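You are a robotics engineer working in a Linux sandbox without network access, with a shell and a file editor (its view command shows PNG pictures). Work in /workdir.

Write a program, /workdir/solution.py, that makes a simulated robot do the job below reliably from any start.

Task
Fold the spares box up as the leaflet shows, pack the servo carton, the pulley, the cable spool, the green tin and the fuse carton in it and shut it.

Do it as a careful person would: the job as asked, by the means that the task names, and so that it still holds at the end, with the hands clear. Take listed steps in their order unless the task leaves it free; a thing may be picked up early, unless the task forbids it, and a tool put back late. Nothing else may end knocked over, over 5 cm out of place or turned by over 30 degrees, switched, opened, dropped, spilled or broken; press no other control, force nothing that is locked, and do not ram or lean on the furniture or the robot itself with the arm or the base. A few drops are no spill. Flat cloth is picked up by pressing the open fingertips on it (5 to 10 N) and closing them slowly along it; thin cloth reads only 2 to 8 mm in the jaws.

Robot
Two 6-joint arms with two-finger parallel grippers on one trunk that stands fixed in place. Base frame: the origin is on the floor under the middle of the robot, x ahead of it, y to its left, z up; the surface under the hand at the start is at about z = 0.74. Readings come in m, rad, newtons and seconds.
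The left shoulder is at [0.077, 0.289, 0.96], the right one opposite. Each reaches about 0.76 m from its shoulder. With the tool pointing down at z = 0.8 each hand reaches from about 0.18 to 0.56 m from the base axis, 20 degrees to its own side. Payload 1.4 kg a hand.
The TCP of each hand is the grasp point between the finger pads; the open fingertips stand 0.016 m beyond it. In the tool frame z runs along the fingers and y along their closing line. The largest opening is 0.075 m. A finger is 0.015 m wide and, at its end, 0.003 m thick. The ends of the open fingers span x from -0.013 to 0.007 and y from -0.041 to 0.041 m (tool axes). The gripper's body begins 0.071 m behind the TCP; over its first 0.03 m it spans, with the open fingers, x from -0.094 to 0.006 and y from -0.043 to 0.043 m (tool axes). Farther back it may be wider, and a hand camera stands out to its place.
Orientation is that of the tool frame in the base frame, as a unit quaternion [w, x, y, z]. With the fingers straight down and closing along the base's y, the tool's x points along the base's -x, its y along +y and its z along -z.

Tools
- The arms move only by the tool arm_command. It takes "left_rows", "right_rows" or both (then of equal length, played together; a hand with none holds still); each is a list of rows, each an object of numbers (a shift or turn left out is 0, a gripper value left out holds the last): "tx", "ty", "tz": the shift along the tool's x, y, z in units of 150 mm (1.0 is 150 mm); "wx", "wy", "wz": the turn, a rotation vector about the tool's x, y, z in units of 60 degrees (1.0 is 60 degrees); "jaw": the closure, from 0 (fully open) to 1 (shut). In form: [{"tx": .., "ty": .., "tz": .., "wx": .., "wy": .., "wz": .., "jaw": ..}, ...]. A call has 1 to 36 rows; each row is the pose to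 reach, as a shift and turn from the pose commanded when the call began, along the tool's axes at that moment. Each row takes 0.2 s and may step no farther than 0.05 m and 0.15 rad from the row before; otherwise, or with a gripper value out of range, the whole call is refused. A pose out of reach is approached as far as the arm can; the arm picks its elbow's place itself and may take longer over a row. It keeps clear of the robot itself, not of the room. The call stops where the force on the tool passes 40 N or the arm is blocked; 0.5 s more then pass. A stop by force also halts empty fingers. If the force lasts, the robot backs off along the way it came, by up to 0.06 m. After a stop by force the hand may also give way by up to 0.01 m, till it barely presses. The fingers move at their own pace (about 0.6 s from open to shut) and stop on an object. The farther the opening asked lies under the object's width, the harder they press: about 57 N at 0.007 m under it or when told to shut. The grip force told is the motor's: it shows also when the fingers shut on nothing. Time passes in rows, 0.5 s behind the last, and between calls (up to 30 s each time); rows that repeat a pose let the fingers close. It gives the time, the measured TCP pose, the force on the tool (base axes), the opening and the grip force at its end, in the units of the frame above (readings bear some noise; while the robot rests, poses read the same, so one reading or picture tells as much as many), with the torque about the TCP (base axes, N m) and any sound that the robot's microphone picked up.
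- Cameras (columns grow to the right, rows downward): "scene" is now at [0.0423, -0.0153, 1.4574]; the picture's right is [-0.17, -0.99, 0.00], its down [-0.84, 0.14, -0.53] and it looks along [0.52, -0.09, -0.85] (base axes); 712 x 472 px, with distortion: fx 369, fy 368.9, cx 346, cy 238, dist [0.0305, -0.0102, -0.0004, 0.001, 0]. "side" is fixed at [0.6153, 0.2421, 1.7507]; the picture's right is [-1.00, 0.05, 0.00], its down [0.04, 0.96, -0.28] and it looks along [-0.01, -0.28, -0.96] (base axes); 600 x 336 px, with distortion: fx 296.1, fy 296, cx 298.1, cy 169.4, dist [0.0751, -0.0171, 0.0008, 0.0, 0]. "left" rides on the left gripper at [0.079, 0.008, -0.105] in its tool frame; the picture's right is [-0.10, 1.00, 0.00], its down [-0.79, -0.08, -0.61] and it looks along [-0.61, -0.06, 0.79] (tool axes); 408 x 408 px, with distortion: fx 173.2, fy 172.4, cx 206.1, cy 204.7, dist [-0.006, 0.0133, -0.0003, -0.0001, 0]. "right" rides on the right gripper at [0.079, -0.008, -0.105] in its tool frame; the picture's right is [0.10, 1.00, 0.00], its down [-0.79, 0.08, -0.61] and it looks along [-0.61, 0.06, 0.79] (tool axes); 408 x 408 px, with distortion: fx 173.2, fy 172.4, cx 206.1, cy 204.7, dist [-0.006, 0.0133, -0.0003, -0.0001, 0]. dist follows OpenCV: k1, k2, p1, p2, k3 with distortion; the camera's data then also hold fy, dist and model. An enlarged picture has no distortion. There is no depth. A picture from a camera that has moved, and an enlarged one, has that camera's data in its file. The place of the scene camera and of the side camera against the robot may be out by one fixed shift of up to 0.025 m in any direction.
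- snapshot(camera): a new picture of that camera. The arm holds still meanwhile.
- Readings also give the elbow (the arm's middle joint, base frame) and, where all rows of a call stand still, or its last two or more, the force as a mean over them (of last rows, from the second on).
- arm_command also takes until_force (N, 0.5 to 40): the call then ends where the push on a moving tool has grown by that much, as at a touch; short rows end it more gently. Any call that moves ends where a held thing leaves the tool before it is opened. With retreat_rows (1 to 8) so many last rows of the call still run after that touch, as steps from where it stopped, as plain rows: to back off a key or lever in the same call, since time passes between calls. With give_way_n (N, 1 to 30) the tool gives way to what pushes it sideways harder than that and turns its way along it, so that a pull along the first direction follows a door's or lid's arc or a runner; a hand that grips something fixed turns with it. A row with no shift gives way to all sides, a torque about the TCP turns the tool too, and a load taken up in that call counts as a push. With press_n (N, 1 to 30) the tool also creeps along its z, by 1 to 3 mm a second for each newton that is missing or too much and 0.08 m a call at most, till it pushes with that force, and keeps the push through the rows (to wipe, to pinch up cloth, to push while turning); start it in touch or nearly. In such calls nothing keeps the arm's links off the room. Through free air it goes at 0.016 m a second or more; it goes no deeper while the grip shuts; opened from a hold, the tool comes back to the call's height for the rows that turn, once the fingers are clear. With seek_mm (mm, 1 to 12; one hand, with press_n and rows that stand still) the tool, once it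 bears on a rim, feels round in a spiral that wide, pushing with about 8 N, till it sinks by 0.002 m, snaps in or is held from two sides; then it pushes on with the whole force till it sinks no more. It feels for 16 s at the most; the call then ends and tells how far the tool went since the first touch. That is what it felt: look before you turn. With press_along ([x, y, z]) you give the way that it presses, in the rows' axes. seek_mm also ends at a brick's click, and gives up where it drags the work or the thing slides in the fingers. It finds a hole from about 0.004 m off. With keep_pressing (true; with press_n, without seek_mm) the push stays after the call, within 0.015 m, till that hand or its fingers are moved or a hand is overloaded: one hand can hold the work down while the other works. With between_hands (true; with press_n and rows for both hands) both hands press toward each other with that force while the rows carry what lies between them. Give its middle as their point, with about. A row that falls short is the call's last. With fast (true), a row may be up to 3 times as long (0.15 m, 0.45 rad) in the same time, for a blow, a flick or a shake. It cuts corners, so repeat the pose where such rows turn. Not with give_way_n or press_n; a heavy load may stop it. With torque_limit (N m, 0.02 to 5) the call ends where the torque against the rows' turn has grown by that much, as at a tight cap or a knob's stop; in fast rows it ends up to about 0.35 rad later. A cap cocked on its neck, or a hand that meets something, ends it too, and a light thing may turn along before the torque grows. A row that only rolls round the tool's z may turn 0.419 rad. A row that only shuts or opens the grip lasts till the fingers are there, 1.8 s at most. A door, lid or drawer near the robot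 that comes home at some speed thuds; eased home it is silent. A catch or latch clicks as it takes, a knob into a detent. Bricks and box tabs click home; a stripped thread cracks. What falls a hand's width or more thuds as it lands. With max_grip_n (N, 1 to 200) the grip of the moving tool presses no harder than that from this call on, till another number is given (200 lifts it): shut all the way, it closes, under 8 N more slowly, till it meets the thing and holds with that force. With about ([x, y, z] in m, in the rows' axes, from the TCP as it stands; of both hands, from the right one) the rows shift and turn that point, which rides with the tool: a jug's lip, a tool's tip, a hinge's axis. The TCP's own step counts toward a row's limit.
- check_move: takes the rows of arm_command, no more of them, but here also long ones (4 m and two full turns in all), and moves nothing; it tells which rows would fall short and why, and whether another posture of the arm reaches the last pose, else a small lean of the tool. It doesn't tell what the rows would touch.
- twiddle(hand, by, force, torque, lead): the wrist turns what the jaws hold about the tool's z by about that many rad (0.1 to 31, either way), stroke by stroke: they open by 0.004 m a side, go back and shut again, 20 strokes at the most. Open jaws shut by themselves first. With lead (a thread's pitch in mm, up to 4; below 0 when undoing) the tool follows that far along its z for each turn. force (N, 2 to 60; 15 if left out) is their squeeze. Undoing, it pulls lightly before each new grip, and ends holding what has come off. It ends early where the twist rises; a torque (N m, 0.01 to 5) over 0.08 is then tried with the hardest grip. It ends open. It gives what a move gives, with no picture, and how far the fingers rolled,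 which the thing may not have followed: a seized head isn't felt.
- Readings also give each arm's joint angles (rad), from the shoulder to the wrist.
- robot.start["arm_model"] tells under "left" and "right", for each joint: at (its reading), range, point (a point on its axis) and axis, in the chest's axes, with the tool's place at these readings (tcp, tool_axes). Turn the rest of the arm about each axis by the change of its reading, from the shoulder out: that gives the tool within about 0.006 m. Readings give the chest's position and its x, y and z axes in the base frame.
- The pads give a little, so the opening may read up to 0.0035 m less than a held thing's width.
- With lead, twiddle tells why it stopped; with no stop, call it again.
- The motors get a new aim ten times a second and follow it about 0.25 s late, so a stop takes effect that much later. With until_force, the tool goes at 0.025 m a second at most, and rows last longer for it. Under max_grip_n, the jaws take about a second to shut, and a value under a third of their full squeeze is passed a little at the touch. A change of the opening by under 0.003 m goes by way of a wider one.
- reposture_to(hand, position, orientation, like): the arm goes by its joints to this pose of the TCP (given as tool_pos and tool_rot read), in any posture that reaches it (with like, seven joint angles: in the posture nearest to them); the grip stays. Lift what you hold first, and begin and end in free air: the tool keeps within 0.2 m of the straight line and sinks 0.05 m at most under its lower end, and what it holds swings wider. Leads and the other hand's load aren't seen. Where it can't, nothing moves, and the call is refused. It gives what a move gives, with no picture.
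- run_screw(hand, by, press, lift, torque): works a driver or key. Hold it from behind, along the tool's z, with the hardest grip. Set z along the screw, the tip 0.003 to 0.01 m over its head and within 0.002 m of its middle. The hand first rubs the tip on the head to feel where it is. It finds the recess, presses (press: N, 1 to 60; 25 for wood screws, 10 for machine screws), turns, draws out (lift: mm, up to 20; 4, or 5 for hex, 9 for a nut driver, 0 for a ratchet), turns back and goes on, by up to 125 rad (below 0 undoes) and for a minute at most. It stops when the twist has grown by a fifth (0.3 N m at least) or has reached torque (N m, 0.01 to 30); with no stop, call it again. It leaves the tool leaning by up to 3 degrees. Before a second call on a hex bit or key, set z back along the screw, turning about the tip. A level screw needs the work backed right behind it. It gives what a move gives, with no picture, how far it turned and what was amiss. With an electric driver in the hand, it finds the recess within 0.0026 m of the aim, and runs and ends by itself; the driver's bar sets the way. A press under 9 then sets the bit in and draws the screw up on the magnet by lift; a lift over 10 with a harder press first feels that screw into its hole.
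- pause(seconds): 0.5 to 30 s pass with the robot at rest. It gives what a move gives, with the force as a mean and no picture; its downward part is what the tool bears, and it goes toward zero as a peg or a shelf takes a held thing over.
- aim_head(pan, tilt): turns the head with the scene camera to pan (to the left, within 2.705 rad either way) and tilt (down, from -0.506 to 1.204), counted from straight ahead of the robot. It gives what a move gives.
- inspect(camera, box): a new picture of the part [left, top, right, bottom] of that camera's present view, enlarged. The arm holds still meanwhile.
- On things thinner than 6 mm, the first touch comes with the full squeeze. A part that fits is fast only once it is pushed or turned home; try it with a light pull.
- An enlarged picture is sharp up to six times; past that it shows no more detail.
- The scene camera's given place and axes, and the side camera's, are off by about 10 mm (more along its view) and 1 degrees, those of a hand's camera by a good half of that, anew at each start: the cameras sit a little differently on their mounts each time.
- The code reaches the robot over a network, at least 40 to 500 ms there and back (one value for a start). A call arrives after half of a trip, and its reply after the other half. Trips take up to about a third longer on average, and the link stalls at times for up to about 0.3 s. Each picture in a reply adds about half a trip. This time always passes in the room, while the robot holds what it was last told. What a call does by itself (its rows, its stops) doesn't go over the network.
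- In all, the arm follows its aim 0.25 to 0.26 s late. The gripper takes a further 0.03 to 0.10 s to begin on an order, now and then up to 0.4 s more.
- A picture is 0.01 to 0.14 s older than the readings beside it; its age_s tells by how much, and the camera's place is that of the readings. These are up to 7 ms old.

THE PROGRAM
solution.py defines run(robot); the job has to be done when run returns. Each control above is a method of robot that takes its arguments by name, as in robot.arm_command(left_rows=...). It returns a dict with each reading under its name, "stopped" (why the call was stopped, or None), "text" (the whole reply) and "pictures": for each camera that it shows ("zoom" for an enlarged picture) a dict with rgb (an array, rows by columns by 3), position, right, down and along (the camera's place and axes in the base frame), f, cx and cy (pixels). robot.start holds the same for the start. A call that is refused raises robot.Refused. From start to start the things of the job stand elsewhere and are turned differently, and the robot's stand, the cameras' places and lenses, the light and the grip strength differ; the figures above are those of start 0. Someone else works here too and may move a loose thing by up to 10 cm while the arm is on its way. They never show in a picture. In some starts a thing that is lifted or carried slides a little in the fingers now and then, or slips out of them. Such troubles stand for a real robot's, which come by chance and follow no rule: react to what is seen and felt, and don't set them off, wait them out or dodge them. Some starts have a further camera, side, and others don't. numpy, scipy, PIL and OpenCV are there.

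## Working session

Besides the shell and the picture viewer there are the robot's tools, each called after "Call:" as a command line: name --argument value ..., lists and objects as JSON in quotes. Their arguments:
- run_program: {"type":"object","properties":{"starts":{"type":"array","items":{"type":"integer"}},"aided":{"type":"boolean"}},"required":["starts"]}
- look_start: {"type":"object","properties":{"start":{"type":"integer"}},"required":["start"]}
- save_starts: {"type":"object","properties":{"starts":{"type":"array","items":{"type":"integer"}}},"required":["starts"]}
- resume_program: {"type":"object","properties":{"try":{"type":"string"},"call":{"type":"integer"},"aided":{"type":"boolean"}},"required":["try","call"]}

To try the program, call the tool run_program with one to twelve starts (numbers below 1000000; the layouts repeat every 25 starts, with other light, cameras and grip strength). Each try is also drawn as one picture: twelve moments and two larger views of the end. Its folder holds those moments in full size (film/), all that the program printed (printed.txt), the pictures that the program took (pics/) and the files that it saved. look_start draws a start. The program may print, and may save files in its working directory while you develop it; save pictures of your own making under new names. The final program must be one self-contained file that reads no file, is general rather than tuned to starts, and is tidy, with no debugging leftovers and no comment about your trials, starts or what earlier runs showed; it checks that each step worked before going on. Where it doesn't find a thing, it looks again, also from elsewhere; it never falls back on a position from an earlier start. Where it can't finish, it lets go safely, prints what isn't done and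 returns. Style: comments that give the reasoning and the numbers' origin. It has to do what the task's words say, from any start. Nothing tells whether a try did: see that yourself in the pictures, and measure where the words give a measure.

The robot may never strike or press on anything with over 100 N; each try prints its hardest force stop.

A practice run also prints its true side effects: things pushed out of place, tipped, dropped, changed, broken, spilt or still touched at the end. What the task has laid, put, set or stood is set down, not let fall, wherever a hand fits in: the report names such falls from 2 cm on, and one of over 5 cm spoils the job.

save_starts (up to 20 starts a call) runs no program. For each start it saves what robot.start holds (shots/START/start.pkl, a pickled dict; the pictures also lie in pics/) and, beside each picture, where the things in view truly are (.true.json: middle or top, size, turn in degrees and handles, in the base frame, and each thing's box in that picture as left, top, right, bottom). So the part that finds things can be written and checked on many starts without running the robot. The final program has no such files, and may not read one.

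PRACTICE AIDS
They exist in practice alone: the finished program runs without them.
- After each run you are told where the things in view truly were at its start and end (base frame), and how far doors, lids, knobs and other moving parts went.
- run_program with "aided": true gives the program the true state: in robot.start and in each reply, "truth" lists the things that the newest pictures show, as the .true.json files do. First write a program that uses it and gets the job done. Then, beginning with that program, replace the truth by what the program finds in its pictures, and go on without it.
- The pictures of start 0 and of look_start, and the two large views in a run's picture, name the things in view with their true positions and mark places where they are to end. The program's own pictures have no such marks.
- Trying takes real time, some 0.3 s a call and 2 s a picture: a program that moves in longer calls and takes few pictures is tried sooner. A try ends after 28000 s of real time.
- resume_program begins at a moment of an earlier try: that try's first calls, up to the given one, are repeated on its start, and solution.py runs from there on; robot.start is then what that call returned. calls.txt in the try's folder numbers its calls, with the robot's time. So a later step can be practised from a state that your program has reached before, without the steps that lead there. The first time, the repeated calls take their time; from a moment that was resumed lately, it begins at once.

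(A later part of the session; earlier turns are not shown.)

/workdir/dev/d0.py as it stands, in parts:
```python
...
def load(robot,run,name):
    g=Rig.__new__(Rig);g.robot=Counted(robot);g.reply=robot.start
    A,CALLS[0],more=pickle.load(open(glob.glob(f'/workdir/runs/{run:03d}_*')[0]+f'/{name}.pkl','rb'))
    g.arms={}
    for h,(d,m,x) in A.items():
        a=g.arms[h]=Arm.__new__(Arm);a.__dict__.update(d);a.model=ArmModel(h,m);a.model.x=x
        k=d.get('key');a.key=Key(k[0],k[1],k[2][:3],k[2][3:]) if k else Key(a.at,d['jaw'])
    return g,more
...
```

```bash
cd /workdir/dev; cat p3_rig.py p4_cal.py
```

```text
# ---------------------------------------------------------------- moving

def from_quaternion(w, x, y, z):
    v = np.array([x, y, z]) * math.copysign(1.0, w)
    s = np.linalg.norm(v)
    return from_rotvec(v / max(s, 1e-9) * 2 * math.atan2(s, abs(w)))


def to_quaternion(R):
    w = to_rotvec(R)
    angle = np.linalg.norm(w)
    return [math.cos(angle / 2), *map(float, w / max(angle, 1e-9) * math.sin(angle / 2))]


def joint_path(hand, A, B, floor=None, legs=8):
    """Poses from A to B with the joints moving evenly, raised where the tips would sink under 'floor'."""
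    a, b = joints_for(hand, A), joints_for(hand, B)
    if a is None or b is None:
        return [blend(A, B, s) for s in np.arange(1, legs + 1) / legs]
    path = [chain(hand, a + s * (b - a))[0] for s in np.arange(1, legs + 1) / legs]
    for T in path[:-1]:
        T[2, 3] = max(T[2, 3], min(A[2, 3], B[2, 3]) if floor is None else floor)
    return path


def fractions(legs, mm, deg):
    """Equal parts that cut every leg (a pair of poses) into steps no longer than these."""
    steps = [gap(a, b) for a, b in legs]
    n = max(1, *(math.ceil(max(np.linalg.norm(d[:3]) / mm, math.degrees(np.linalg.norm(d[3:])) / deg) - 1e-3) for d in steps))
    return np.arange(1, n + 1) / n


class Key:
    """A state of a hand: its true tool pose, its opening, and the force (N) and torque (N mm, about
    the tool's origin) that it is to put on the work, in base axes."""

    def __init__(self, T, jaw=None, force=(0, 0, 0), torque=(0, 0, 0), at=None):
        self.T, self.jaw = T, jaw
        self.load = np.r_[force, np.add(torque, 0 if at is None else cross(at - T[:3, 3], force))].astype(float)

    def with_jaw(self, jaw):
        return Key(self.T, jaw, self.load[:3], self.load[3:])

    def towards(self, other, s):
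        load = self.load + s * (other.load - self.load)
        return Key(blend(self.T, other.T, s), self.jaw + s * (other.jaw - self.jaw), load[:3], load[3:])


class Arm:
    """One arm's state. 'key' is what was last asked of it and 'sent' the pose that the controller
    holds for that. The joints are springs, so a load is asked for by sending each joint that much
    further; 'trim' is a further joint offset that makes up for friction."""

    STIFFNESS = np.array([80.0, 80.0, 80.0, 10.0, 10.0, 10.0]) * 1000

    def __init__(self, hand, start):
        self.hand = hand
        self.read(start)
        self.model = ArmModel(hand, inverse(self.told) @ Picture(start['pictures'][hand]).told)
        self.sent, self.trim, self.key = self.told, np.zeros(6), Key(self.at, self.width)

    def read(self, reply):
        h = self.hand
        self.told = pose(np.array(reply[h + '_tool_pos']) * 1000, from_quaternion(*reply[h + '_tool_rot'])) @ pose(TIP)
        q = joints_for(h, self.told)
        self.q = np.delete(reply[h + '_joint angles'], 2) if q is None else q
        self.force = np.array(reply.get(h + '_mean force', reply[h + '_ft_force']))
        self.torque = np.array(reply[h + '_wrist_torque']) * 1000
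        self.width = reply[h + '_grip_width'] * 1000

    @property
    def at(self):
        return self.model.tool(self.q)

    def order(self, key):
        """The pose to send for a key."""
        q = self.model.readings_for(key.T)
        if q is not None:
            T, p, a = chain(self.hand, q)
            q = q + self.trim + (np.cross(a, T[:3, 3] - p) @ key.load[:3] + a @ key.load[3:]) / self.STIFFNESS
        if min(slack(q), self.model.slack(key.T)) < 0:
            raise Failed(f'the {self.hand} arm cannot reach {np.round(key.T[:3, 3])}')
        return chain(self.hand, q)[0]


class Rig:
    """The robot, moved in true (calibrated) coordinates."""

    def __init__(self, robot):
        self.robot = robot
        self.arms = {hand: Arm(hand, robot.start) for hand in SIDE}
        self.reply = robot.start

    def __getitem__(self, hand):
        return self.arms[hand]

    def take(self, reply):
        self.reply = reply
        for arm in self.arms.values():
            arm.read(reply)
        return reply['stopped']

    def pause(self, seconds=0.5):
        self.take(self.robot.pause(seconds=seconds))

    def picture(self, camera):
        return Picture(self.robot.snapshot(camera=camera)['pictures'][camera])

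    def zoom(self, camera, box):
        return Picture(self.robot.inspect(camera=camera, box=[int(v) for v in box])['pictures']['zoom'])

    def play(self, paths, step=20.0, turn=7.0, hold=0, **options):
        """Runs the hands through their lists of keys or poses (hand -> list, equally long) together.

        Each leg is cut into rows of at most step mm and turn degrees, and within the controller's
        own limit for a row (50 mm, 0.15 rad). Returns why it stopped, or None.
        """
        rows = {h: [(self[h].sent, self[h].key)] for h in paths}
        for keys in zip(*paths.values()):
            keys = [k if isinstance(k, Key) else Key(k) for k in keys]
            legs = {h: (rows[h][-1][1], k.with_jaw(rows[h][-1][1].jaw if k.jaw is None else k.jaw)) for h, k in zip(paths, keys)}
            for s in fractions([(a.T, b.T) for a, b in legs.values()], step, turn):
                goals = {h: a.towards(b, s) for h, (a, b) in legs.items()}
                ends = {h: (rows[h][-1][0], self[h].order(key)) for h, key in goals.items()}
                for part in fractions(ends.values(), 46.0, 8.4):
                    for h, (a, b) in ends.items():
                        rows[h].append((blend(a, b, part), goals[h]))
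        return self.send({h: r[1:] + r[-1:] * hold for h, r in rows.items()}, **options)

    def send(self, rows, **options):
        for i in range(0, len(next(iter(rows.values()))), 36):
            part, args = {h: r[i:i + 36] for h, r in rows.items()}, {}
            for h, r in part.items():
                tcp = pose(-TIP)
                steps = [np.r_[gap(self[h].sent @ tcp, T @ tcp) / np.repeat([150.0, math.pi / 3], 3), np.clip(1 - key.jaw / 75, 0, 1)]
                         for T, key in r]
                args[h + '_rows'] = [dict(zip(('tx', 'ty', 'tz', 'wx', 'wy', 'wz', 'jaw'), map(float, s))) for s in steps]
            stopped = self.take(self.robot.arm_command(**args, **options))
            if stopped:
                # After a stop the controller holds both hands about where they are.
                for arm in self.arms.values():
                    arm.sent, arm.trim, arm.key = arm.told, np.zeros(6), Key(arm.at, arm.key.jaw)
                return stopped
            for h, r in part.items():
                self[h].sent, self[h].key = r[-1]
        return None

    def move(self, hand, *keys, **options):
        return self.play({hand: keys}, **options)

    def swing(self, goals, jaw=None, floor=None, **options):
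        """Takes hands (hand -> pose) through free air by their joints, no lower than 'floor'."""
        paths = {}
        for hand, T in goals.items():
            self[hand].trim = np.zeros(6)
            paths[hand] = [Key(X, jaw) for X in joint_path(hand, self[hand].key.T, T, floor)]
        return self.play(paths, step=40.0, turn=7.5, **options)

    def grip(self, hand, jaw, rows=3, **options):
        return self.send({hand: [(self[hand].sent, self[hand].key.with_jaw(jaw))] * rows}, **options)

    def jump(self, hand, T):
        """Goes by the joints to a pose in free air; the controller's pose is known exactly after it."""
        arm = self[hand]
        arm.trim, key = np.zeros(6), Key(T, arm.key.jaw)
        sent = arm.order(key)
        stopped = self.take(self.robot.reposture_to(hand=hand, position=[float(v) / 1000 for v in apply(sent, -TIP)],
                                                    orientation=to_quaternion(sent[:3, :3])))
        arm.sent, arm.key = (arm.told, Key(arm.at, key.jaw)) if stopped else (sent, key)
        return stopped

# ---------------------------------------------------------------- calibration
# The readings may be 20 mm off, but the card is 3 mm thick. The flat blank serves as a target:
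# each hand views it in several postures, and its own fingertips tie the camera to the tool.

TIP_WINDOW = [140, 140, 280, 280]
BACKLASH = math.radians(0.1)


def apexes(width):
    """The corners of the fingertips nearest the camera, in the tool's frame."""
    return np.array([[4.5, -width / 2 - 1.0, 0.0], [4.5, width / 2 + 1.0, 0.0]])


def find_apexes(zooms, lens, width):
    """The two fingertip corners in enlarged hand pictures, or None.

    The fingers are all that stays dark while the background changes from view to view.
    """
    bright = cv2.GaussianBlur(np.max([z.rgb.max(axis=2) for z in zooms], axis=0), (0, 0), 1.0)
    found = []
    for u, v in zooms[0].flat(apply(inverse(lens), apexes(width))).astype(int):
        left, top = max(0, u - 60), max(0, v - 70)
        window = bright[top:v + 90, left:u + 60]
        level = cv2.threshold(window, 0, 255, cv2.THRESH_OTSU)[0]
        _, labels, stats, _ = cv2.connectedComponentsWithStats((window <= level).astype(np.uint8))
        rooted = [k for k in np.unique(labels[-1]) if k]
        if not rooted:
            return None
        k = max(rooted, key=lambda k: stats[k, cv2.CC_STAT_AREA])
        rows, columns = np.nonzero(labels == k)
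        tip = rows < rows.min() + 4
        row, column = rows.min(), round(columns[tip].mean())
        if row < 12 or row > len(window) - 20 or np.ptp(columns[tip]) > 16:
            return None
        # The end lies where the brightness is halfway between the finger's and the background's.
        profile = window[row - 8:row + 9, column].astype(float)
        if profile[:3].mean() < 1.5 * profile[-3:].mean():
            return None
        light = np.clip((profile - profile[-3:].mean()) / (profile[:3].mean() - profile[-3:].mean()), 0, 1)
        found.append([left + columns[tip].mean(), top + row - 8.5 + light.sum()])
    return np.array(found)


def jacobian(f, x, steps):
    y = f(x)
    return y, np.column_stack([(f(x + d) - y) / d.sum() for d in np.diag(steps)])


def camera_play(model, q):
    """The covariance of the hand camera's pose, in its own axes, that the joints' backlash leaves."""
    here = model.tool(q) @ model.lens()
    J = jacobian(lambda v: gap(here, model.tool(v) @ model.lens()), q, [1e-4] * 6)[1]
    return J @ J.T * BACKLASH ** 2 + spread(0.15, 0.03)


def solve_calibration(models, views, tips, box):
    """Fits both arms' models and the blank's place (x, y, yaw) to all views; returns that place.

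    views holds (hand, joint readings, Fit); tips maps a hand to (zoom, pixels, opening).
    """
    hands = list(models)
    spreads = np.r_[np.tile(ArmModel.SPREAD, len(hands)), 60.0, 60.0, 20.0]
    centre = np.r_[np.zeros(len(spreads) - 3), box]
    z = np.r_[np.concatenate([models[h].x for h in hands]), box]
    steps = np.r_[ArmModel.SPREAD, 1.0, 1.0, 1.0] * 1e-3
    misfit = []
    for round_ in range(6):
        H, g, misfit = np.diag(spreads ** -2), (z - centre) / spreads ** 2, []
        for k, hand in enumerate(hands):
            model, own = models[hand], np.r_[18 * k:18 * k + 18, len(z) - 3:len(z)]
            terms = [(lambda v, q=q, fit=fit: gap(fit.camera, inverse(on_table(*v[18:])) @ model.tool(q, v[:18]) @ model.lens(v[:18])),
                      fit.cov[:6, :6] + camera_play(model, q)) for h, q, fit in views if h == hand]
            if hand in tips:
                zoom, pixels, width = tips[hand]
                terms.append((lambda v: (zoom.flat(apply(inverse(model.lens(v[:18])), apexes(width))) - pixels).ravel(),
                              np.eye(4) * 0.6 ** 2))
            for f, cov in terms:
                e, J = jacobian(f, z[own], steps)
                W = np.linalg.inv(cov)
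                misfit.append(math.sqrt(e @ W @ e / len(e)))
                if round_ >= 2:
                    W = W / (1 + (misfit[-1] / 2.5) ** 2)
                H[np.ix_(own, own)] += J.T @ W @ J
                g[own] += J.T @ W @ e
        z = z - np.linalg.solve(H, g)
        for k, hand in enumerate(hands):
            models[hand].x = z[18 * k:18 * k + 18]
    return z[-3:], float(np.median(misfit))


def survey_poses(hand, box, count):
    """Poses over the blank that differ most in their joints, in an order that is short to drive."""
    rng, found = np.random.default_rng(0), []
    for _ in range(4000):
        z = rot([*rng.normal(size=2), 0], 42 * math.sqrt(rng.uniform())) @ -UP
        T = pose(apply(box, rng.uniform([-120, -110, 75], [120, 150, 130])), axes(z, [*rng.normal(size=2), 0]))
        camera, sight = apply(T, [77, 0, -121]), T[:3, :3] @ [-0.61, 0, 0.79]
        q = joints_for(hand, T)
        # The camera has to look down on the blank, and from clear of the robot's own trunk.
        if slack(q) > 0.15 and q[2] < 2.45 and sight[2] < -0.65 and min(T[0, 3], camera[0]) > 250:
            spot = apply(inverse(box), camera + sight * (TABLE_Z - camera[2]) / sight[2])
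            if abs(spot[0]) < 120 and -130 < spot[1] < 200:
                found.append((q * [2, 2, 1.5, 1, 1, 0.5], T))
    if len(found) < count:
        raise Failed(f'the {hand} hand cannot get a view of the blank')
    Q = np.array([q for q, _ in found])
    chosen = [int(np.linalg.norm(Q - Q.mean(0), axis=1).argmin())]
    while len(chosen) < count:
        chosen.append(int(np.linalg.norm(Q[:, None] - Q[chosen], axis=2).min(1).argmax()))
    order = min(itertools.permutations(chosen), key=lambda o: np.abs(np.diff(Q[list(o)] / [2, 2, 1.5, 1, 1, 0.5], axis=0)).max(1).sum())
    return [found[i][1] for i in order]


def parked(hand):
    """Beside the work, out of the scene camera's view of it and of the other hand's way."""
    return pose([250, 280 if hand == 'left' else -400, 960], axes(-UP, [-1, 0, 0]))


def calibrate(rig, box, count=7):
    """Fits both arms' models; returns the blank's pose as the calibrated arms see it."""
    views, tips = [], {}
    for hand, arm in rig.arms.items():
        zooms = []
        for T in survey_poses(hand, box, count):
            if rig.swing({hand: T}, 75, hold=1):
                raise Failed('a hand met something over the blank')
            picture = rig.picture(hand)
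            fit = fit_box(picture, inverse(box) @ arm.at @ arm.model.lens(), spread(15, 4), widest=20)
            log(hand, fit.count, round(fit.share, 2))
            if fit.share > 0.7 and fit.count > 250:
                views.append((hand, arm.q, fit))
            if hand not in tips:
                zooms.append(rig.zoom(hand, TIP_WINDOW))
                pixels = find_apexes(zooms, arm.model.mount, 75) if len(zooms) > 2 else None
                if pixels is not None:
                    tips[hand] = zooms[0], pixels, 75
        rig.swing({hand: parked(hand)})
        if hand not in tips or sum(v[0] == hand for v in views) < count - 3:
            raise Failed(f'the {hand} camera gave too few clear views of the blank')
    place, misfit = solve_calibration({h: a.model for h, a in rig.arms.items()}, views, tips, [*box[:2, 3], yaw_of(box)])
    log('cal', place, misfit, *[np.r_[np.degrees(a.model.x[:6]), a.model.x[12:15], np.degrees(a.model.x[15:])] for a in rig.arms.values()])
    if misfit > 3:
        raise Failed('the views of the blank do not agree')
    return on_table(*place)
```

```bash
cd /workdir/dev; cat d0.py e1.py e3.py e2.py mk.sh mont.py
```

```text
# ---- debugging helpers (not part of the final program)
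import pickle,os,glob
np.set_printoptions(precision=1,suppress=True,linewidth=220)
def log(*a):
    with open('log.txt','a') as f: print(*a,file=f)
def truth_of(r): return {t['name'].replace('spares box ',''):t for t in r.get('truth',[])}
def true_box(r):
    b=truth_of(r)['spares box']
    return on_table(b['centre'][0]*1000,b['centre'][1]*1000,b['yaw'])
def angles_of(r):
    T=truth_of(r)
    s=' '.join(f"{''.join(w[0] for w in n.split())}={t['now']:.0f}" for n,t in T.items() if 'now' in t and abs(t['now'])>.5)
    if 'spares box' in T:
        b=T['spares box'];s+=f" box{np.array(b['centre'])*1000} y{b['yaw']:.0f} t{b['tilt']}"
    return s
CALLS=[0]
class Counted:
    def __init__(s,robot): s.r=robot;s.start=robot.start;s.Refused=robot.Refused
    def __getattr__(s,n):
        def f(**k):
            CALLS[0]+=1;r=getattr(s.r,n)(**k)
            for l in r['text'].split('\n'):
                if any(w in l for w in('sound','click','heard','thud','short','reach')): log('   !!',CALLS[0],l[:200])
            return r
        return f
def say(tag,g,B,*hs):
    I=inverse(B)
    log(f"[{CALLS[0]}] {tag} t={g.reply.get('time_s')}",*[f"{h[0]} at{apply(I,g[h].at[:3,3])} aim{apply(I,g[h].key.T[:3,3])} F{B[:3,:3].T@g[h].force} w{g[h].width:.1f}" for h in hs],angles_of(g.reply),(g.reply['stopped'] or '')[:60])
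def P(B,tip,z,x): return B@pose(tip,axes(z,x))
CAMS={}
def look(g,cam,p,size):
    if cam not in CAMS: CAMS[cam]=g.picture(cam)
    c=CAMS[cam];X=apply(inverse(c.told),p);u,v=c.pixels(X);k=size/2/X[2]*c.f[0];W,H=c.size;a=k*W/H
    r=g.robot.inspect(camera=cam,box=[int(max(0,u-a)),int(max(0,v-k)),int(min(W,u+a)),int(min(H,v+k))])
    if 'truth' in r: g.reply=dict(g.reply,truth=r['truth'])
def save(name,g,**more):
    pickle.dump(({h:(dict(a.__dict__,model=None,key=(a.key.T,a.key.jaw,a.key.load)),a.model.mount,a.model.x) for h,a in g.arms.items()},CALLS[0],more),open(f'{name}.pkl','wb'));log('saved',name,'after call',CALLS[0])
def load(robot,run,name):
    g=Rig.__new__(Rig);g.robot=Counted(robot);g.reply=robot.start
    A,CALLS[0],more=pickle.load(open(glob.glob(f'/workdir/runs/{run:03d}_*')[0]+f'/{name}.pkl','rb'))
    g.arms={}
    for h,(d,m,x) in A.items():
        a=g.arms[h]=Arm.__new__(Arm);a.__dict__.update(d);a.model=ArmModel(h,m);a.model.x=x
        k=d.get('key');a.key=Key(k[0],k[1],k[2][:3],k[2][3:]) if k else Key(a.at,d['jaw'])
    return g,more
def tilted(lean,deg): return -UP*cos(deg)-np.array([*lean,0])*sin(deg)
def jsay(tag,g,B,h):
    a=g[h];I=inverse(B)
    log(f"[{CALLS[0]}] {tag} t={g.reply.get('time_s')} at{apply(I,a.at[:3,3])} aim{apply(I,a.key.T[:3,3])} F{B[:3,:3].T@a.force} lag(mrad){1000*(joints_for(h,a.sent)-a.q)}",(g.reply['stopped'] or '')[:40])

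KD=[]
_take=Rig.take
def take2(s,r):
    o=_take(s,r)
    return o
_send=Rig.send
def send2(s,rows,**k):
    o=_send(s,rows,**k)
    if not o:
        for h in rows: a=s[h];KD.append((h,joints_for(h,a.sent),a.q,a.force,a.torque))
        pickle.dump(KD,open('kd.pkl','wb'))
    return o
Rig.send=send2
def run(robot):
    g=Rig(Counted(robot));B=true_box(robot.start)
    g.swing({h:parked(h) for h in SIDE})
    g.take(g.robot.aim_head(pan=math.atan2(B[1,3],B[0,3]),tilt=1.15))
    B=calibrate(g,B)
    g.pause()
    save('cal',g,B=B)
    # touch tests
    for h in SIDE:
        for p in ([0,0],[80*SIDE[h],-40]):
            g.swing({h:P(B,[*p,25],-UP,[0,1,0])},{h:0});say('over',g,B,h);g.settle(h);say('settled',g,B,h)
            g.move(h,P(B,[*p,-12],-UP,[0,1,0]),until_force=3);say('touch',g,B,h)
            g.move(h,P(B,[*p,60],-UP,[0,1,0]))
        g.swing({h:parked(h)})
def hinge_frame(B,name,along=0.):
    _,p,away,_=PANELS[name];a=np.array([*away,0.]);y=cross(UP,a)
    return B@pose(np.array([*p,0.])+along*np.abs(y),np.column_stack([a,y,UP]))
def straddle(F,flip,d,t,w,jaw=None,press=20,dz=0,pitch=0):
    p=apply(F,[-d,0,4.5+dz]);R=F[:3,:3]@rot([0,-1,0],t)@rot([1,0,0],pitch)@axes(-UP,[0,flip,0])
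    u=F[:3,:3]@[cos(t),0,sin(t)]
    return Key(pose(p+u*w/2,R),w if jaw is None else jaw,-press*UP,at=p)
def span(r,d,t,h0=0):
    # opening at which the pad, h0 above its tip, meets the edge
    return d*cos(t)+math.sqrt(max(0,r*r-(d*sin(t)+h0)**2))
def peek(g,h):
    r=g.robot.inspect(camera=h,box=[120,110,300,290]);g.reply=dict(g.reply,truth=r['truth'])
def S(g,h,F,flip,tag):
    T=inverse(F)@g[h].at;w=g[h].width
    log(CALLS[0],tag,'t',g.reply['time_s'],'in',apply(T,[0,-flip*w/2,0]),'out',apply(T,[0,flip*w/2,0]),'w %.1f'%w,'F',F[:3,:3].T@g[h].force,angles_of(g.reply),g.reply['stopped'] or '')
def width_at(d,t,a): return (d*sin(a)+3)/sin(a-t)
def run(robot):
    g,m=load(robot,9,'cal');B=m['B']
    h='left';g.jump(h,parked(h))
    for name,along,flip,r,d,rests in (('left wing',190,1,36.2,32,[0]),('right side',0,-1,45,24,[0,27])):
        F=hinge_frame(B,name,along);H=lambda *a,**k:straddle(F,flip,d,*a,**k);T=45
        g.swing({h:H(-2,75,dz=30).T},75);g.move(h,H(-2,75,press=0),H(-2,75,press=10),H(-2,75),step=8,hold=1);peek(g,h);S(g,h,F,flip,'down')
        for a0 in rests:
            h0=r*sin(a0)
            g.move(h,H(-2,span(r,d,0,h0),span(r,d,0,h0)-6),hold=3,max_grip_n=14);S(g,h,F,flip,'grip')
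            g.move(h,*[H(t,span(r,d,t,h0),span(r,d,t,h0)-6) for t in (2,6,10,15,20,25,30,35,40,T)]);S(g,h,F,flip,'tilt');peek(g,h)
            if a0!=rests[-1]: g.move(h,H(T,75),H(-2,75),hold=1);S(g,h,F,flip,'rest')
        for a,wait in ((135,0),(160,0),(160,10),(160,20),(160,30)) if 'wing' in name else ((135,0),(135,30),(135,30)):
            w=width_at(d,T,a)
            g.move(h,H(T,w,w-1),step=4,hold=2);S(g,h,F,flip,f'a{a} {wait}')
            if wait: g.pause(wait)
            if wait==10: peek(g,h)
            g.move(h,H(T,75),step=6,hold=1);S(g,h,F,flip,'rest')
        g.move(h,H(15,75),H(15,75,press=0),H(15,75,press=0,dz=70));S(g,h,F,flip,'away');peek(g,h)
    save('a',g,B=B)
#!/bin/sh
cd /workdir/dev; cat "$@" > ../solution.py; python3 -m py_compile ../solution.py
import sys,glob
from PIL import Image,ImageDraw
# usage: mont.py rundir [cols] [width] [first] [last] [pattern]
d=sys.argv[1]
if d=='last': d=sorted(glob.glob('/workdir/runs/*'))[-1]
elif d.isdigit(): d=glob.glob(f'/workdir/runs/{int(d):03d}_*')[0]
a=sys.argv[2:]+[None]*5
cols=int(a[0] or 3);w=int(a[1] or 520);lo=int(a[2] or 1);hi=int(a[3] or 9999);pat=a[4] or ''
num=lambda f:int(f.split('/')[-1].split('_')[0])
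fs=sorted([f for f in glob.glob(d+'/pics/*.png') if lo<=num(f)<=hi and pat in f.split('/')[-1]],key=num)
ims=[Image.open(f).convert('RGB') for f in fs]
h=max(int(i.size[1]*w/i.size[0]) for i in ims); h=min(h,w if all(i.size[0]==i.size[1] for i in ims) else int(w*2/3))
M=Image.new('RGB',(cols*w,-(-len(ims)//cols)*h))
for k,(f,i) in enumerate(zip(fs,ims)):
    s=min(w/i.size[0],h/i.size[1]);i=i.resize((int(i.size[0]*s),int(i.size[1]*s)),Image.LANCZOS)
    ImageDraw.Draw(i).text((3,3),f.split('/')[-1],fill=(255,255,0))
    M.paste(i,((k%cols)*w,(k//cols)*h))
M.save('/workdir/dev/a.png');print(d,len(ims),M.size)
```

```bash
cd /workdir; ls; ls start0 start0/pics runs runs/009_start16 | head -80; cat runs/009_start16/log.txt | head -40; cat dev/t6.py dev/top.py
```

```text
__pycache__
dev
pics
runs
shots
solution.py
start0
runs:
003_start9
004_start18
005_start18
006_start17
007_start14
007_start17
007_start7
008_start17
008_start7
009_start16
010_start16
011_start16
012_start16
013_start16
014_start16
015_start16
016_start16
017_start16
018_start16
019_start16
020_start16

runs/009_start16:
cal.pkl
calls.txt
film
film.png
log.txt
pics
printed.txt
solution.py

start0:
pics

start0/pics:
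000_left.json
000_left.png
000_right.json
000_right.png
000_scene.json
000_scene.png
000_side.json
000_side.png
left 710 0.94
left 593 0.93
   !! 9 left hand out of reach, approached as far as the arm can: row 12 (row 12: the arm would meet the robot's body; short by 0.007 m and 0.052 rad)
left 317 0.98
left 811 0.92
left 319 0.98
left 633 0.98
left 803 0.99
   !! 21 right hand out of reach, approached as far as the arm can: row 24 (row 24: the arm would meet the robot's body; short by 0.005 m and 0.017 rad)
right 370 0.89
right 737 0.94
right 832 0.99
   !! 30 right hand out of reach, approached as far as the arm can: row 5 (row 5: the arm would meet the other arm; short by 0.008 m and 0.035 rad)
right 500 0.99
right 635 0.98
right 812 0.99
right 491 0.99
cal [336.8 112.3 -83.4] 0.9697437594989123 [-0.2 -0.   1.  -0.  -0.6  1.  -0.6  1.6 16.6 -0.   0.2  0.3] [ 0.3  0.  -1.   1.7  0.   1.4  0.6 -3.5  1.4 -0.5  0.2  0.6]
saved cal after call 39
for f in('p1_geom','p2_box'):exec(open('/workdir/dev/'+f+'.py').read())
import pickle,json,glob,sys
ims=[]
for s in map(int,sys.argv[1:]):
    d=pickle.load(open(f'/workdir/shots/{s}/start.pkl','rb'))
    S=3.;X,Y=np.meshgrid(1050-np.arange(360)*S,600-np.arange(400)*S,indexing='ij');Pn=np.stack([X,Y,X*0+740],-1);out=np.zeros((360,400,3),'u1')
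    for c in('side','scene'):
        if c not in d['pictures']:continue
        p=Picture(d['pictures'][c]);uv=p.pixels(apply(inverse(p.told),Pn)).astype('f4')
        im=cv2.remap(p.rgb,uv[...,0],uv[...,1],cv2.INTER_LINEAR);f=im.astype(int)
        good=(np.abs(f[...,0]-f[...,2])>.12*(f[...,0]+f[...,2]))|(out.sum(2)==0);out[good]=im[good]
    px=lambda x,y:(int((600-y)/S),int((1050-x)/S))
    for v in range(0,1001,200):cv2.line(out,px(v,600),px(v,-600),(255,255,255),1) if v in(0,) else cv2.line(out,px(v,10),px(v,-10),(255,255,255),1)
    for h in SIDE:cv2.circle(out,px(*shoulder(h)[:2]),4,(255,0,0),-1)
    cv2.circle(out,px(350,0),3,(0,255,0),-1)
    cv2.putText(out,str(s),(5,20),0,.7,(255,255,0),2);ims.append(out)
while len(ims)%4:ims.append(ims[0]*0)
cv2.imwrite('/workdir/dev/a.png',np.vstack([np.hstack(ims[i:i+4]) for i in range(0,len(ims),4)])[...,::-1])
import pickle,numpy as np,cv2,json,glob
from PIL import Image
def proj(p,W):
    D=W-p['position'];z=D@p['along'];x=D@p['right']/z;y=D@p['down']/z
    k=p.get('dist',np.zeros(5));r2=x*x+y*y;g=1+k[0]*r2+k[1]*r2*r2
    return (x*g)*p['f']+p['cx'],(y*g)*p.get('fy',p['f'])+p['cy'],(z>0)&(r2<2)
S=250
M=np.zeros((5*275,5*375,3),np.uint8)
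for s in range(25):
    d=pickle.load(open(f'shots/{s}/start.pkl','rb'))
    Y,X=np.meshgrid(0.75-np.arange(375)/S,1.05-np.arange(275)/S)
    W=np.stack([X,Y,X*0+0.74],-1);best=np.zeros(X.shape)-1e9;out=np.zeros(X.shape+(3,),np.uint8)
    for c in ('side','scene','left','right'):
        p=d['pictures'][c];u,v,ok=proj(p,W);h,w=p['rgb'].shape[:2];ok&=(u>0)&(u<w-1)&(v>0)&(v<h-1)
        r=cv2.remap(p['rgb'],u.astype('f4'),v.astype('f4'),cv2.INTER_LINEAR)
        f=r.astype(float);sc=np.abs(f[...,0]-f[...,2])/(f.sum(-1)+60)+{'side':.05,'scene':.05,'left':0,'right':0}[c];sc[~ok]=-1e9
        sc=cv2.blur(np.maximum(sc,-1),(7,7))
        m=(sc>best)&ok;out[m]=r[m];best[m]=sc[m]
    px=lambda x,y:(int((0.75-y)*S),int((1.05-x)*S))
    for y in (-.3,.3):
        cv2.circle(out,px(.06,y),4,(255,0,0),-1);cv2.circle(out,px(.06,y),int(.5*S),(255,255,255),1)
    cv2.putText(out,str(s),(5,25),0,0.8,(255,255,0),2)
    M[(s//5)*275:(s//5+1)*275,(s%5)*375:(s%5+1)*375]=out
Image.fromarray(M).save('dev/a.png')
```

View /workdir/start0/pics/000_scene.png

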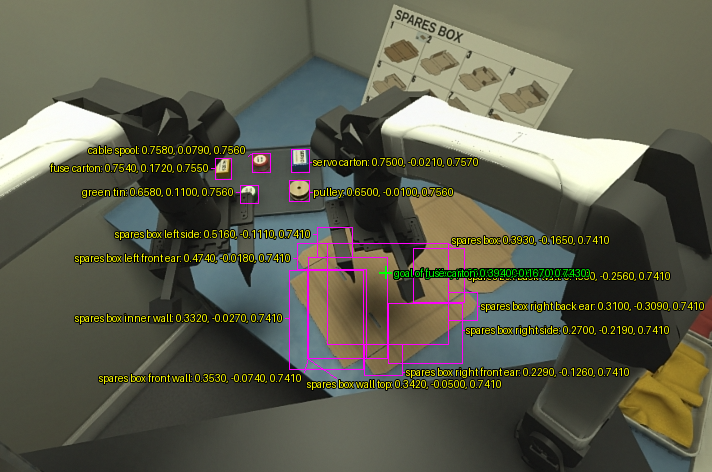

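View /workdir/start0/pics/000_side.png

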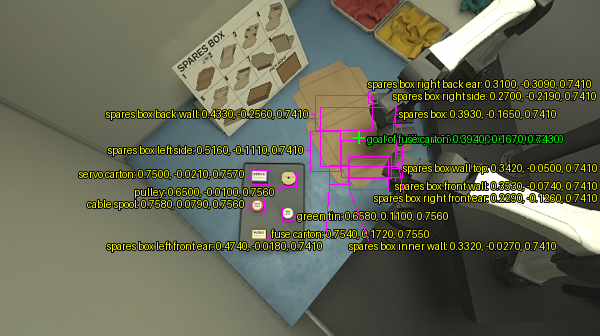

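```bash
cd /workdir; python3 dev/t6.py 0 1 2 3 4 5 6 7 8 9 10 11 && cp dev/a.png dev/b.png; python3 dev/t6.py 12 13 14 15 16 17 18 19 20 21 22 23; ls pics | head; python3 - <<'E'
import json,glob,math
for s in range(25):
    f=glob.glob(f'/workdir/shots/{s}/pics/*.true.json')
    T={}
    for x in f:
        d=json.load(open(x))
        d=d if isinstance(d,list) else d.get('things',d)
        for t in d:T[t['name']]=t
    b=T['spares box']
    print(s,[round(v*1000) for v in b['centre'][:2]],round(b['yaw']),' '.join(f"{n.split()[0]}({T[n]['centre'][0]*1000:.0f},{T[n]['centre'][1]*1000:.0f})" for n in('servo carton','pulley','cable spool','green tin','fuse carton') if n in T))
E
```

```text
0 [393, -165] -156 servo(750,-21) pulley(650,-10) cable(758,79) green(658,110) fuse(754,172)
1 [280, -199] -141 servo(673,9) pulley(588,-44) cable(617,92) green(519,54) fuse(555,162)
2 [268, -213] -135 servo(491,28) pulley(574,85) cable(550,-53) green(646,-11) fuse(614,-121)
3 [294, -179] -133 servo(720,9) pulley(653,-65) cable(644,74) green(560,11) fuse(566,125)
4 [392, -246] -158 servo(558,85) pulley(650,125) cable(601,-5) green(703,17) fuse(651,-84)
5 [416, -196] -57 servo(474,145) pulley(449,242) cable(570,173) green(564,278) fuse(656,210)
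6 [256, -249] -142 servo(597,-156) pulley(537,-76) cable(676,-93) green(630,1) fuse(741,-26)
7 [327, -118] -152 servo(690,172) pulley(764,105) cable(625,96) green(688,12) fuse(574,18)
8 [357, -248] -160 servo(697,88) pulley(695,-12) cable(597,87) green(575,-15) fuse(504,75)
9 [461, -186] -117 servo(340,213) pulley(374,306) cable(434,181) green(489,270) fuse(526,162)
10 [410, -93] -123 servo(743,225) pulley(769,128) cable(647,197) green(654,92) fuse(562,159)
11 [272, -186] -134 servo(736,-20) pulley(672,-97) cable(657,42) green(576,-25) fuse(576,89)
12 [428, -210] -105 servo(540,164) pulley(455,113) cable(486,248) green(387,212) fuse(426,320)
13 [272, -216] -134 servo(666,81) pulley(620,-9) cable(575,123) green(511,40) fuse(486,152)
14 [351, -124] -125 servo(572,196) pulley(495,132) cable(506,271) green(414,220) fuse(436,332)
15 [348, -170] -119 servo(376,248) pulley(460,303) cable(433,166) green(530,206) fuse(496,97)
16 [343, 111] -84 servo(406,399) pulley(334,469) cable(473,474) green(412,559) fuse(526,551)
17 [297, 107] -83 servo(537,485) pulley(516,387) cable(438,502) green(398,406) fuse(345,507)
18 [395, -195] -89 servo(520,86) pulley(423,112) cable(543,183) green(448,229) fuse(553,276)
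19 [320, -228] -123 servo(458,-8) pulley(501,82) cable(549,-49) green(612,35) fuse(638,-76)
20 [328, -139] -125 servo(602,-25) pulley(546,58) cable(683,33) green(643,130) fuse(752,96)
21 [270, -206] -168 servo(623,125) pulley(695,56) cable(555,51) green(616,-35) fuse(502,-26)
22 [397, -171] -51 servo(365,161) pulley(338,257) cable(460,191) green(451,296) fuse(545,231)
23 [245, -237] -137 servo(552,-17) pulley(467,36) cable(602,69) green(526,141) fuse(639,155)
24 [363, -142] -175 servo(674,40) pulley(582,1) cable(632,131) green(530,109) fuse(582,210)
```

View /workdir/dev/b.png

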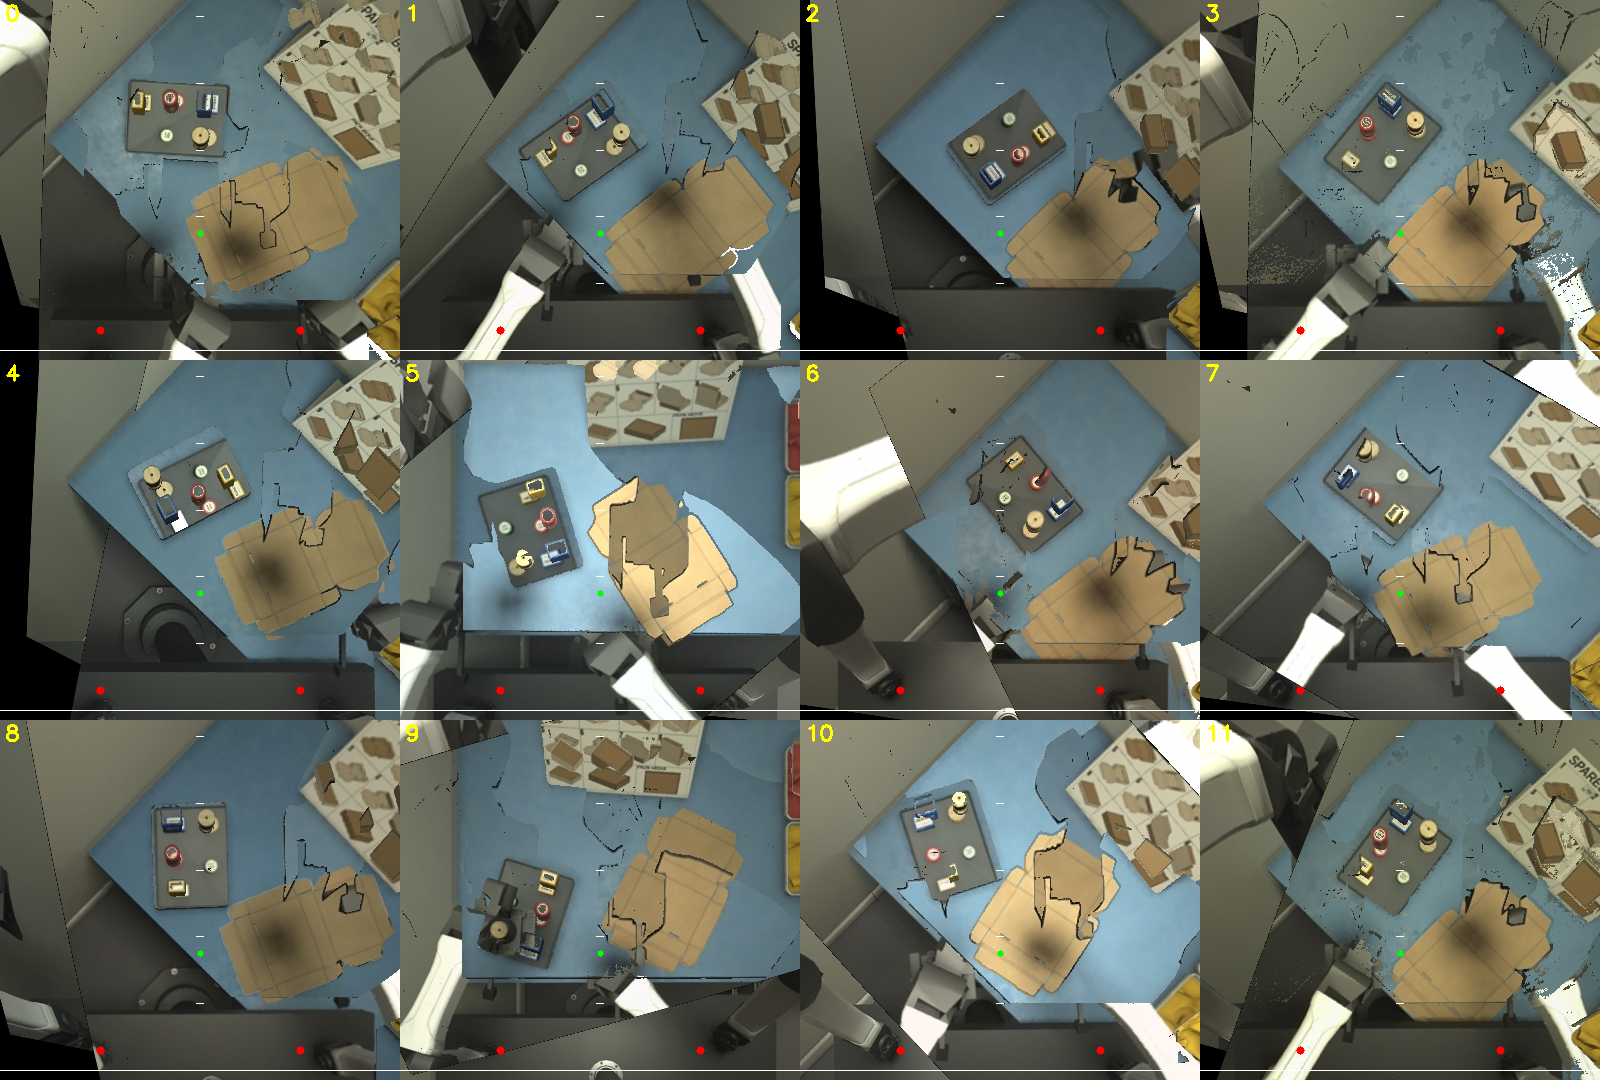

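View /workdir/dev/a.png

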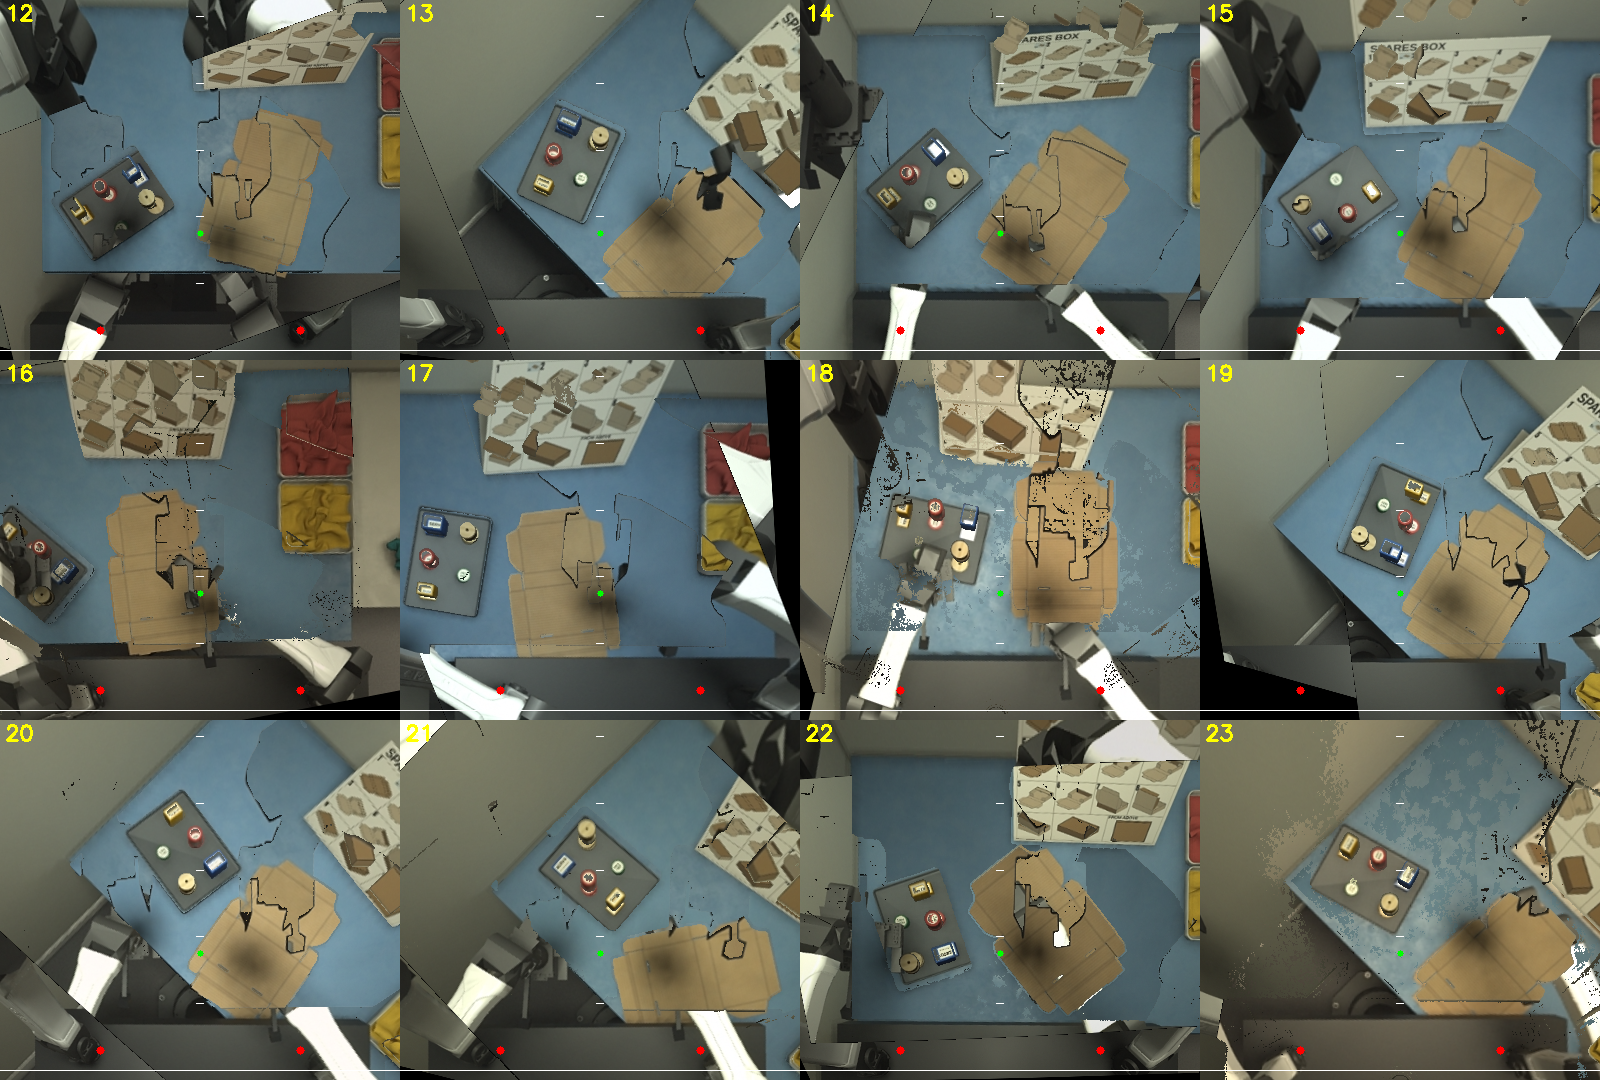

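```bash
cd /workdir; for d in runs/003* runs/004* runs/005* runs/006*; do echo $d $(ls $d/pics | tr '\n' ' ' | cut -c1-400); done; python3 dev/mont.py 4 4 400 1 40 zoom
```

```text
runs/003_start9 000_left.json 000_left.png 000_right.json 000_right.png 000_scene.json 000_scene.png 000_side.json 000_side.png 004_scene.json 004_scene.png 005_zoom.json 005_zoom.png 006_zoom.json 006_zoom.png 007_zoom.json 007_zoom.png 008_zoom.json 008_zoom.png 009_zoom.json 009_zoom.png 011_scene.json 011_scene.png 012_zoom.json 012_zoom.png
runs/004_start18 000_left.json 000_left.png 000_right.json 000_right.png 000_scene.json 000_scene.png 000_side.json 000_side.png 004_scene.json 004_scene.png 005_zoom.json 005_zoom.png 006_zoom.json 006_zoom.png 007_zoom.json 007_zoom.png 008_zoom.json 008_zoom.png 009_zoom.json 009_zoom.png 010_zoom.json 010_zoom.png 011_zoom.json 011_zoom.png 013_scene.json 013_scene.png 014_zoom.json 014_zoom.png 015_zoom.json
runs/005_start18 000_left.json 000_left.png 000_right.json 000_right.png 000_scene.json 000_scene.png 000_side.json 000_side.png 024_right.json 024_right.png 025_right.json 025_right.png 026_zoom.json 026_zoom.png 052_right.json 052_right.png 053_zoom.json 053_zoom.png
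runs/006_start17 000_left.json 000_left.png 000_right.json 000_right.png 000_scene.json 000_scene.png 000_side.json 000_side.png 004_scene.json 004_scene.png 005_zoom.json 005_zoom.png 007_zoom.json 007_zoom.png 008_zoom.json 008_zoom.png 018_scene.json 018_scene.png 019_zoom.json 019_zoom.png 029_zoom.json 029_zoom.png 035_zoom.json 035_zoom.png 059_zoom.json 059_zoom.png
/workdir/runs/004_start18 14 (1600, 1064)
```

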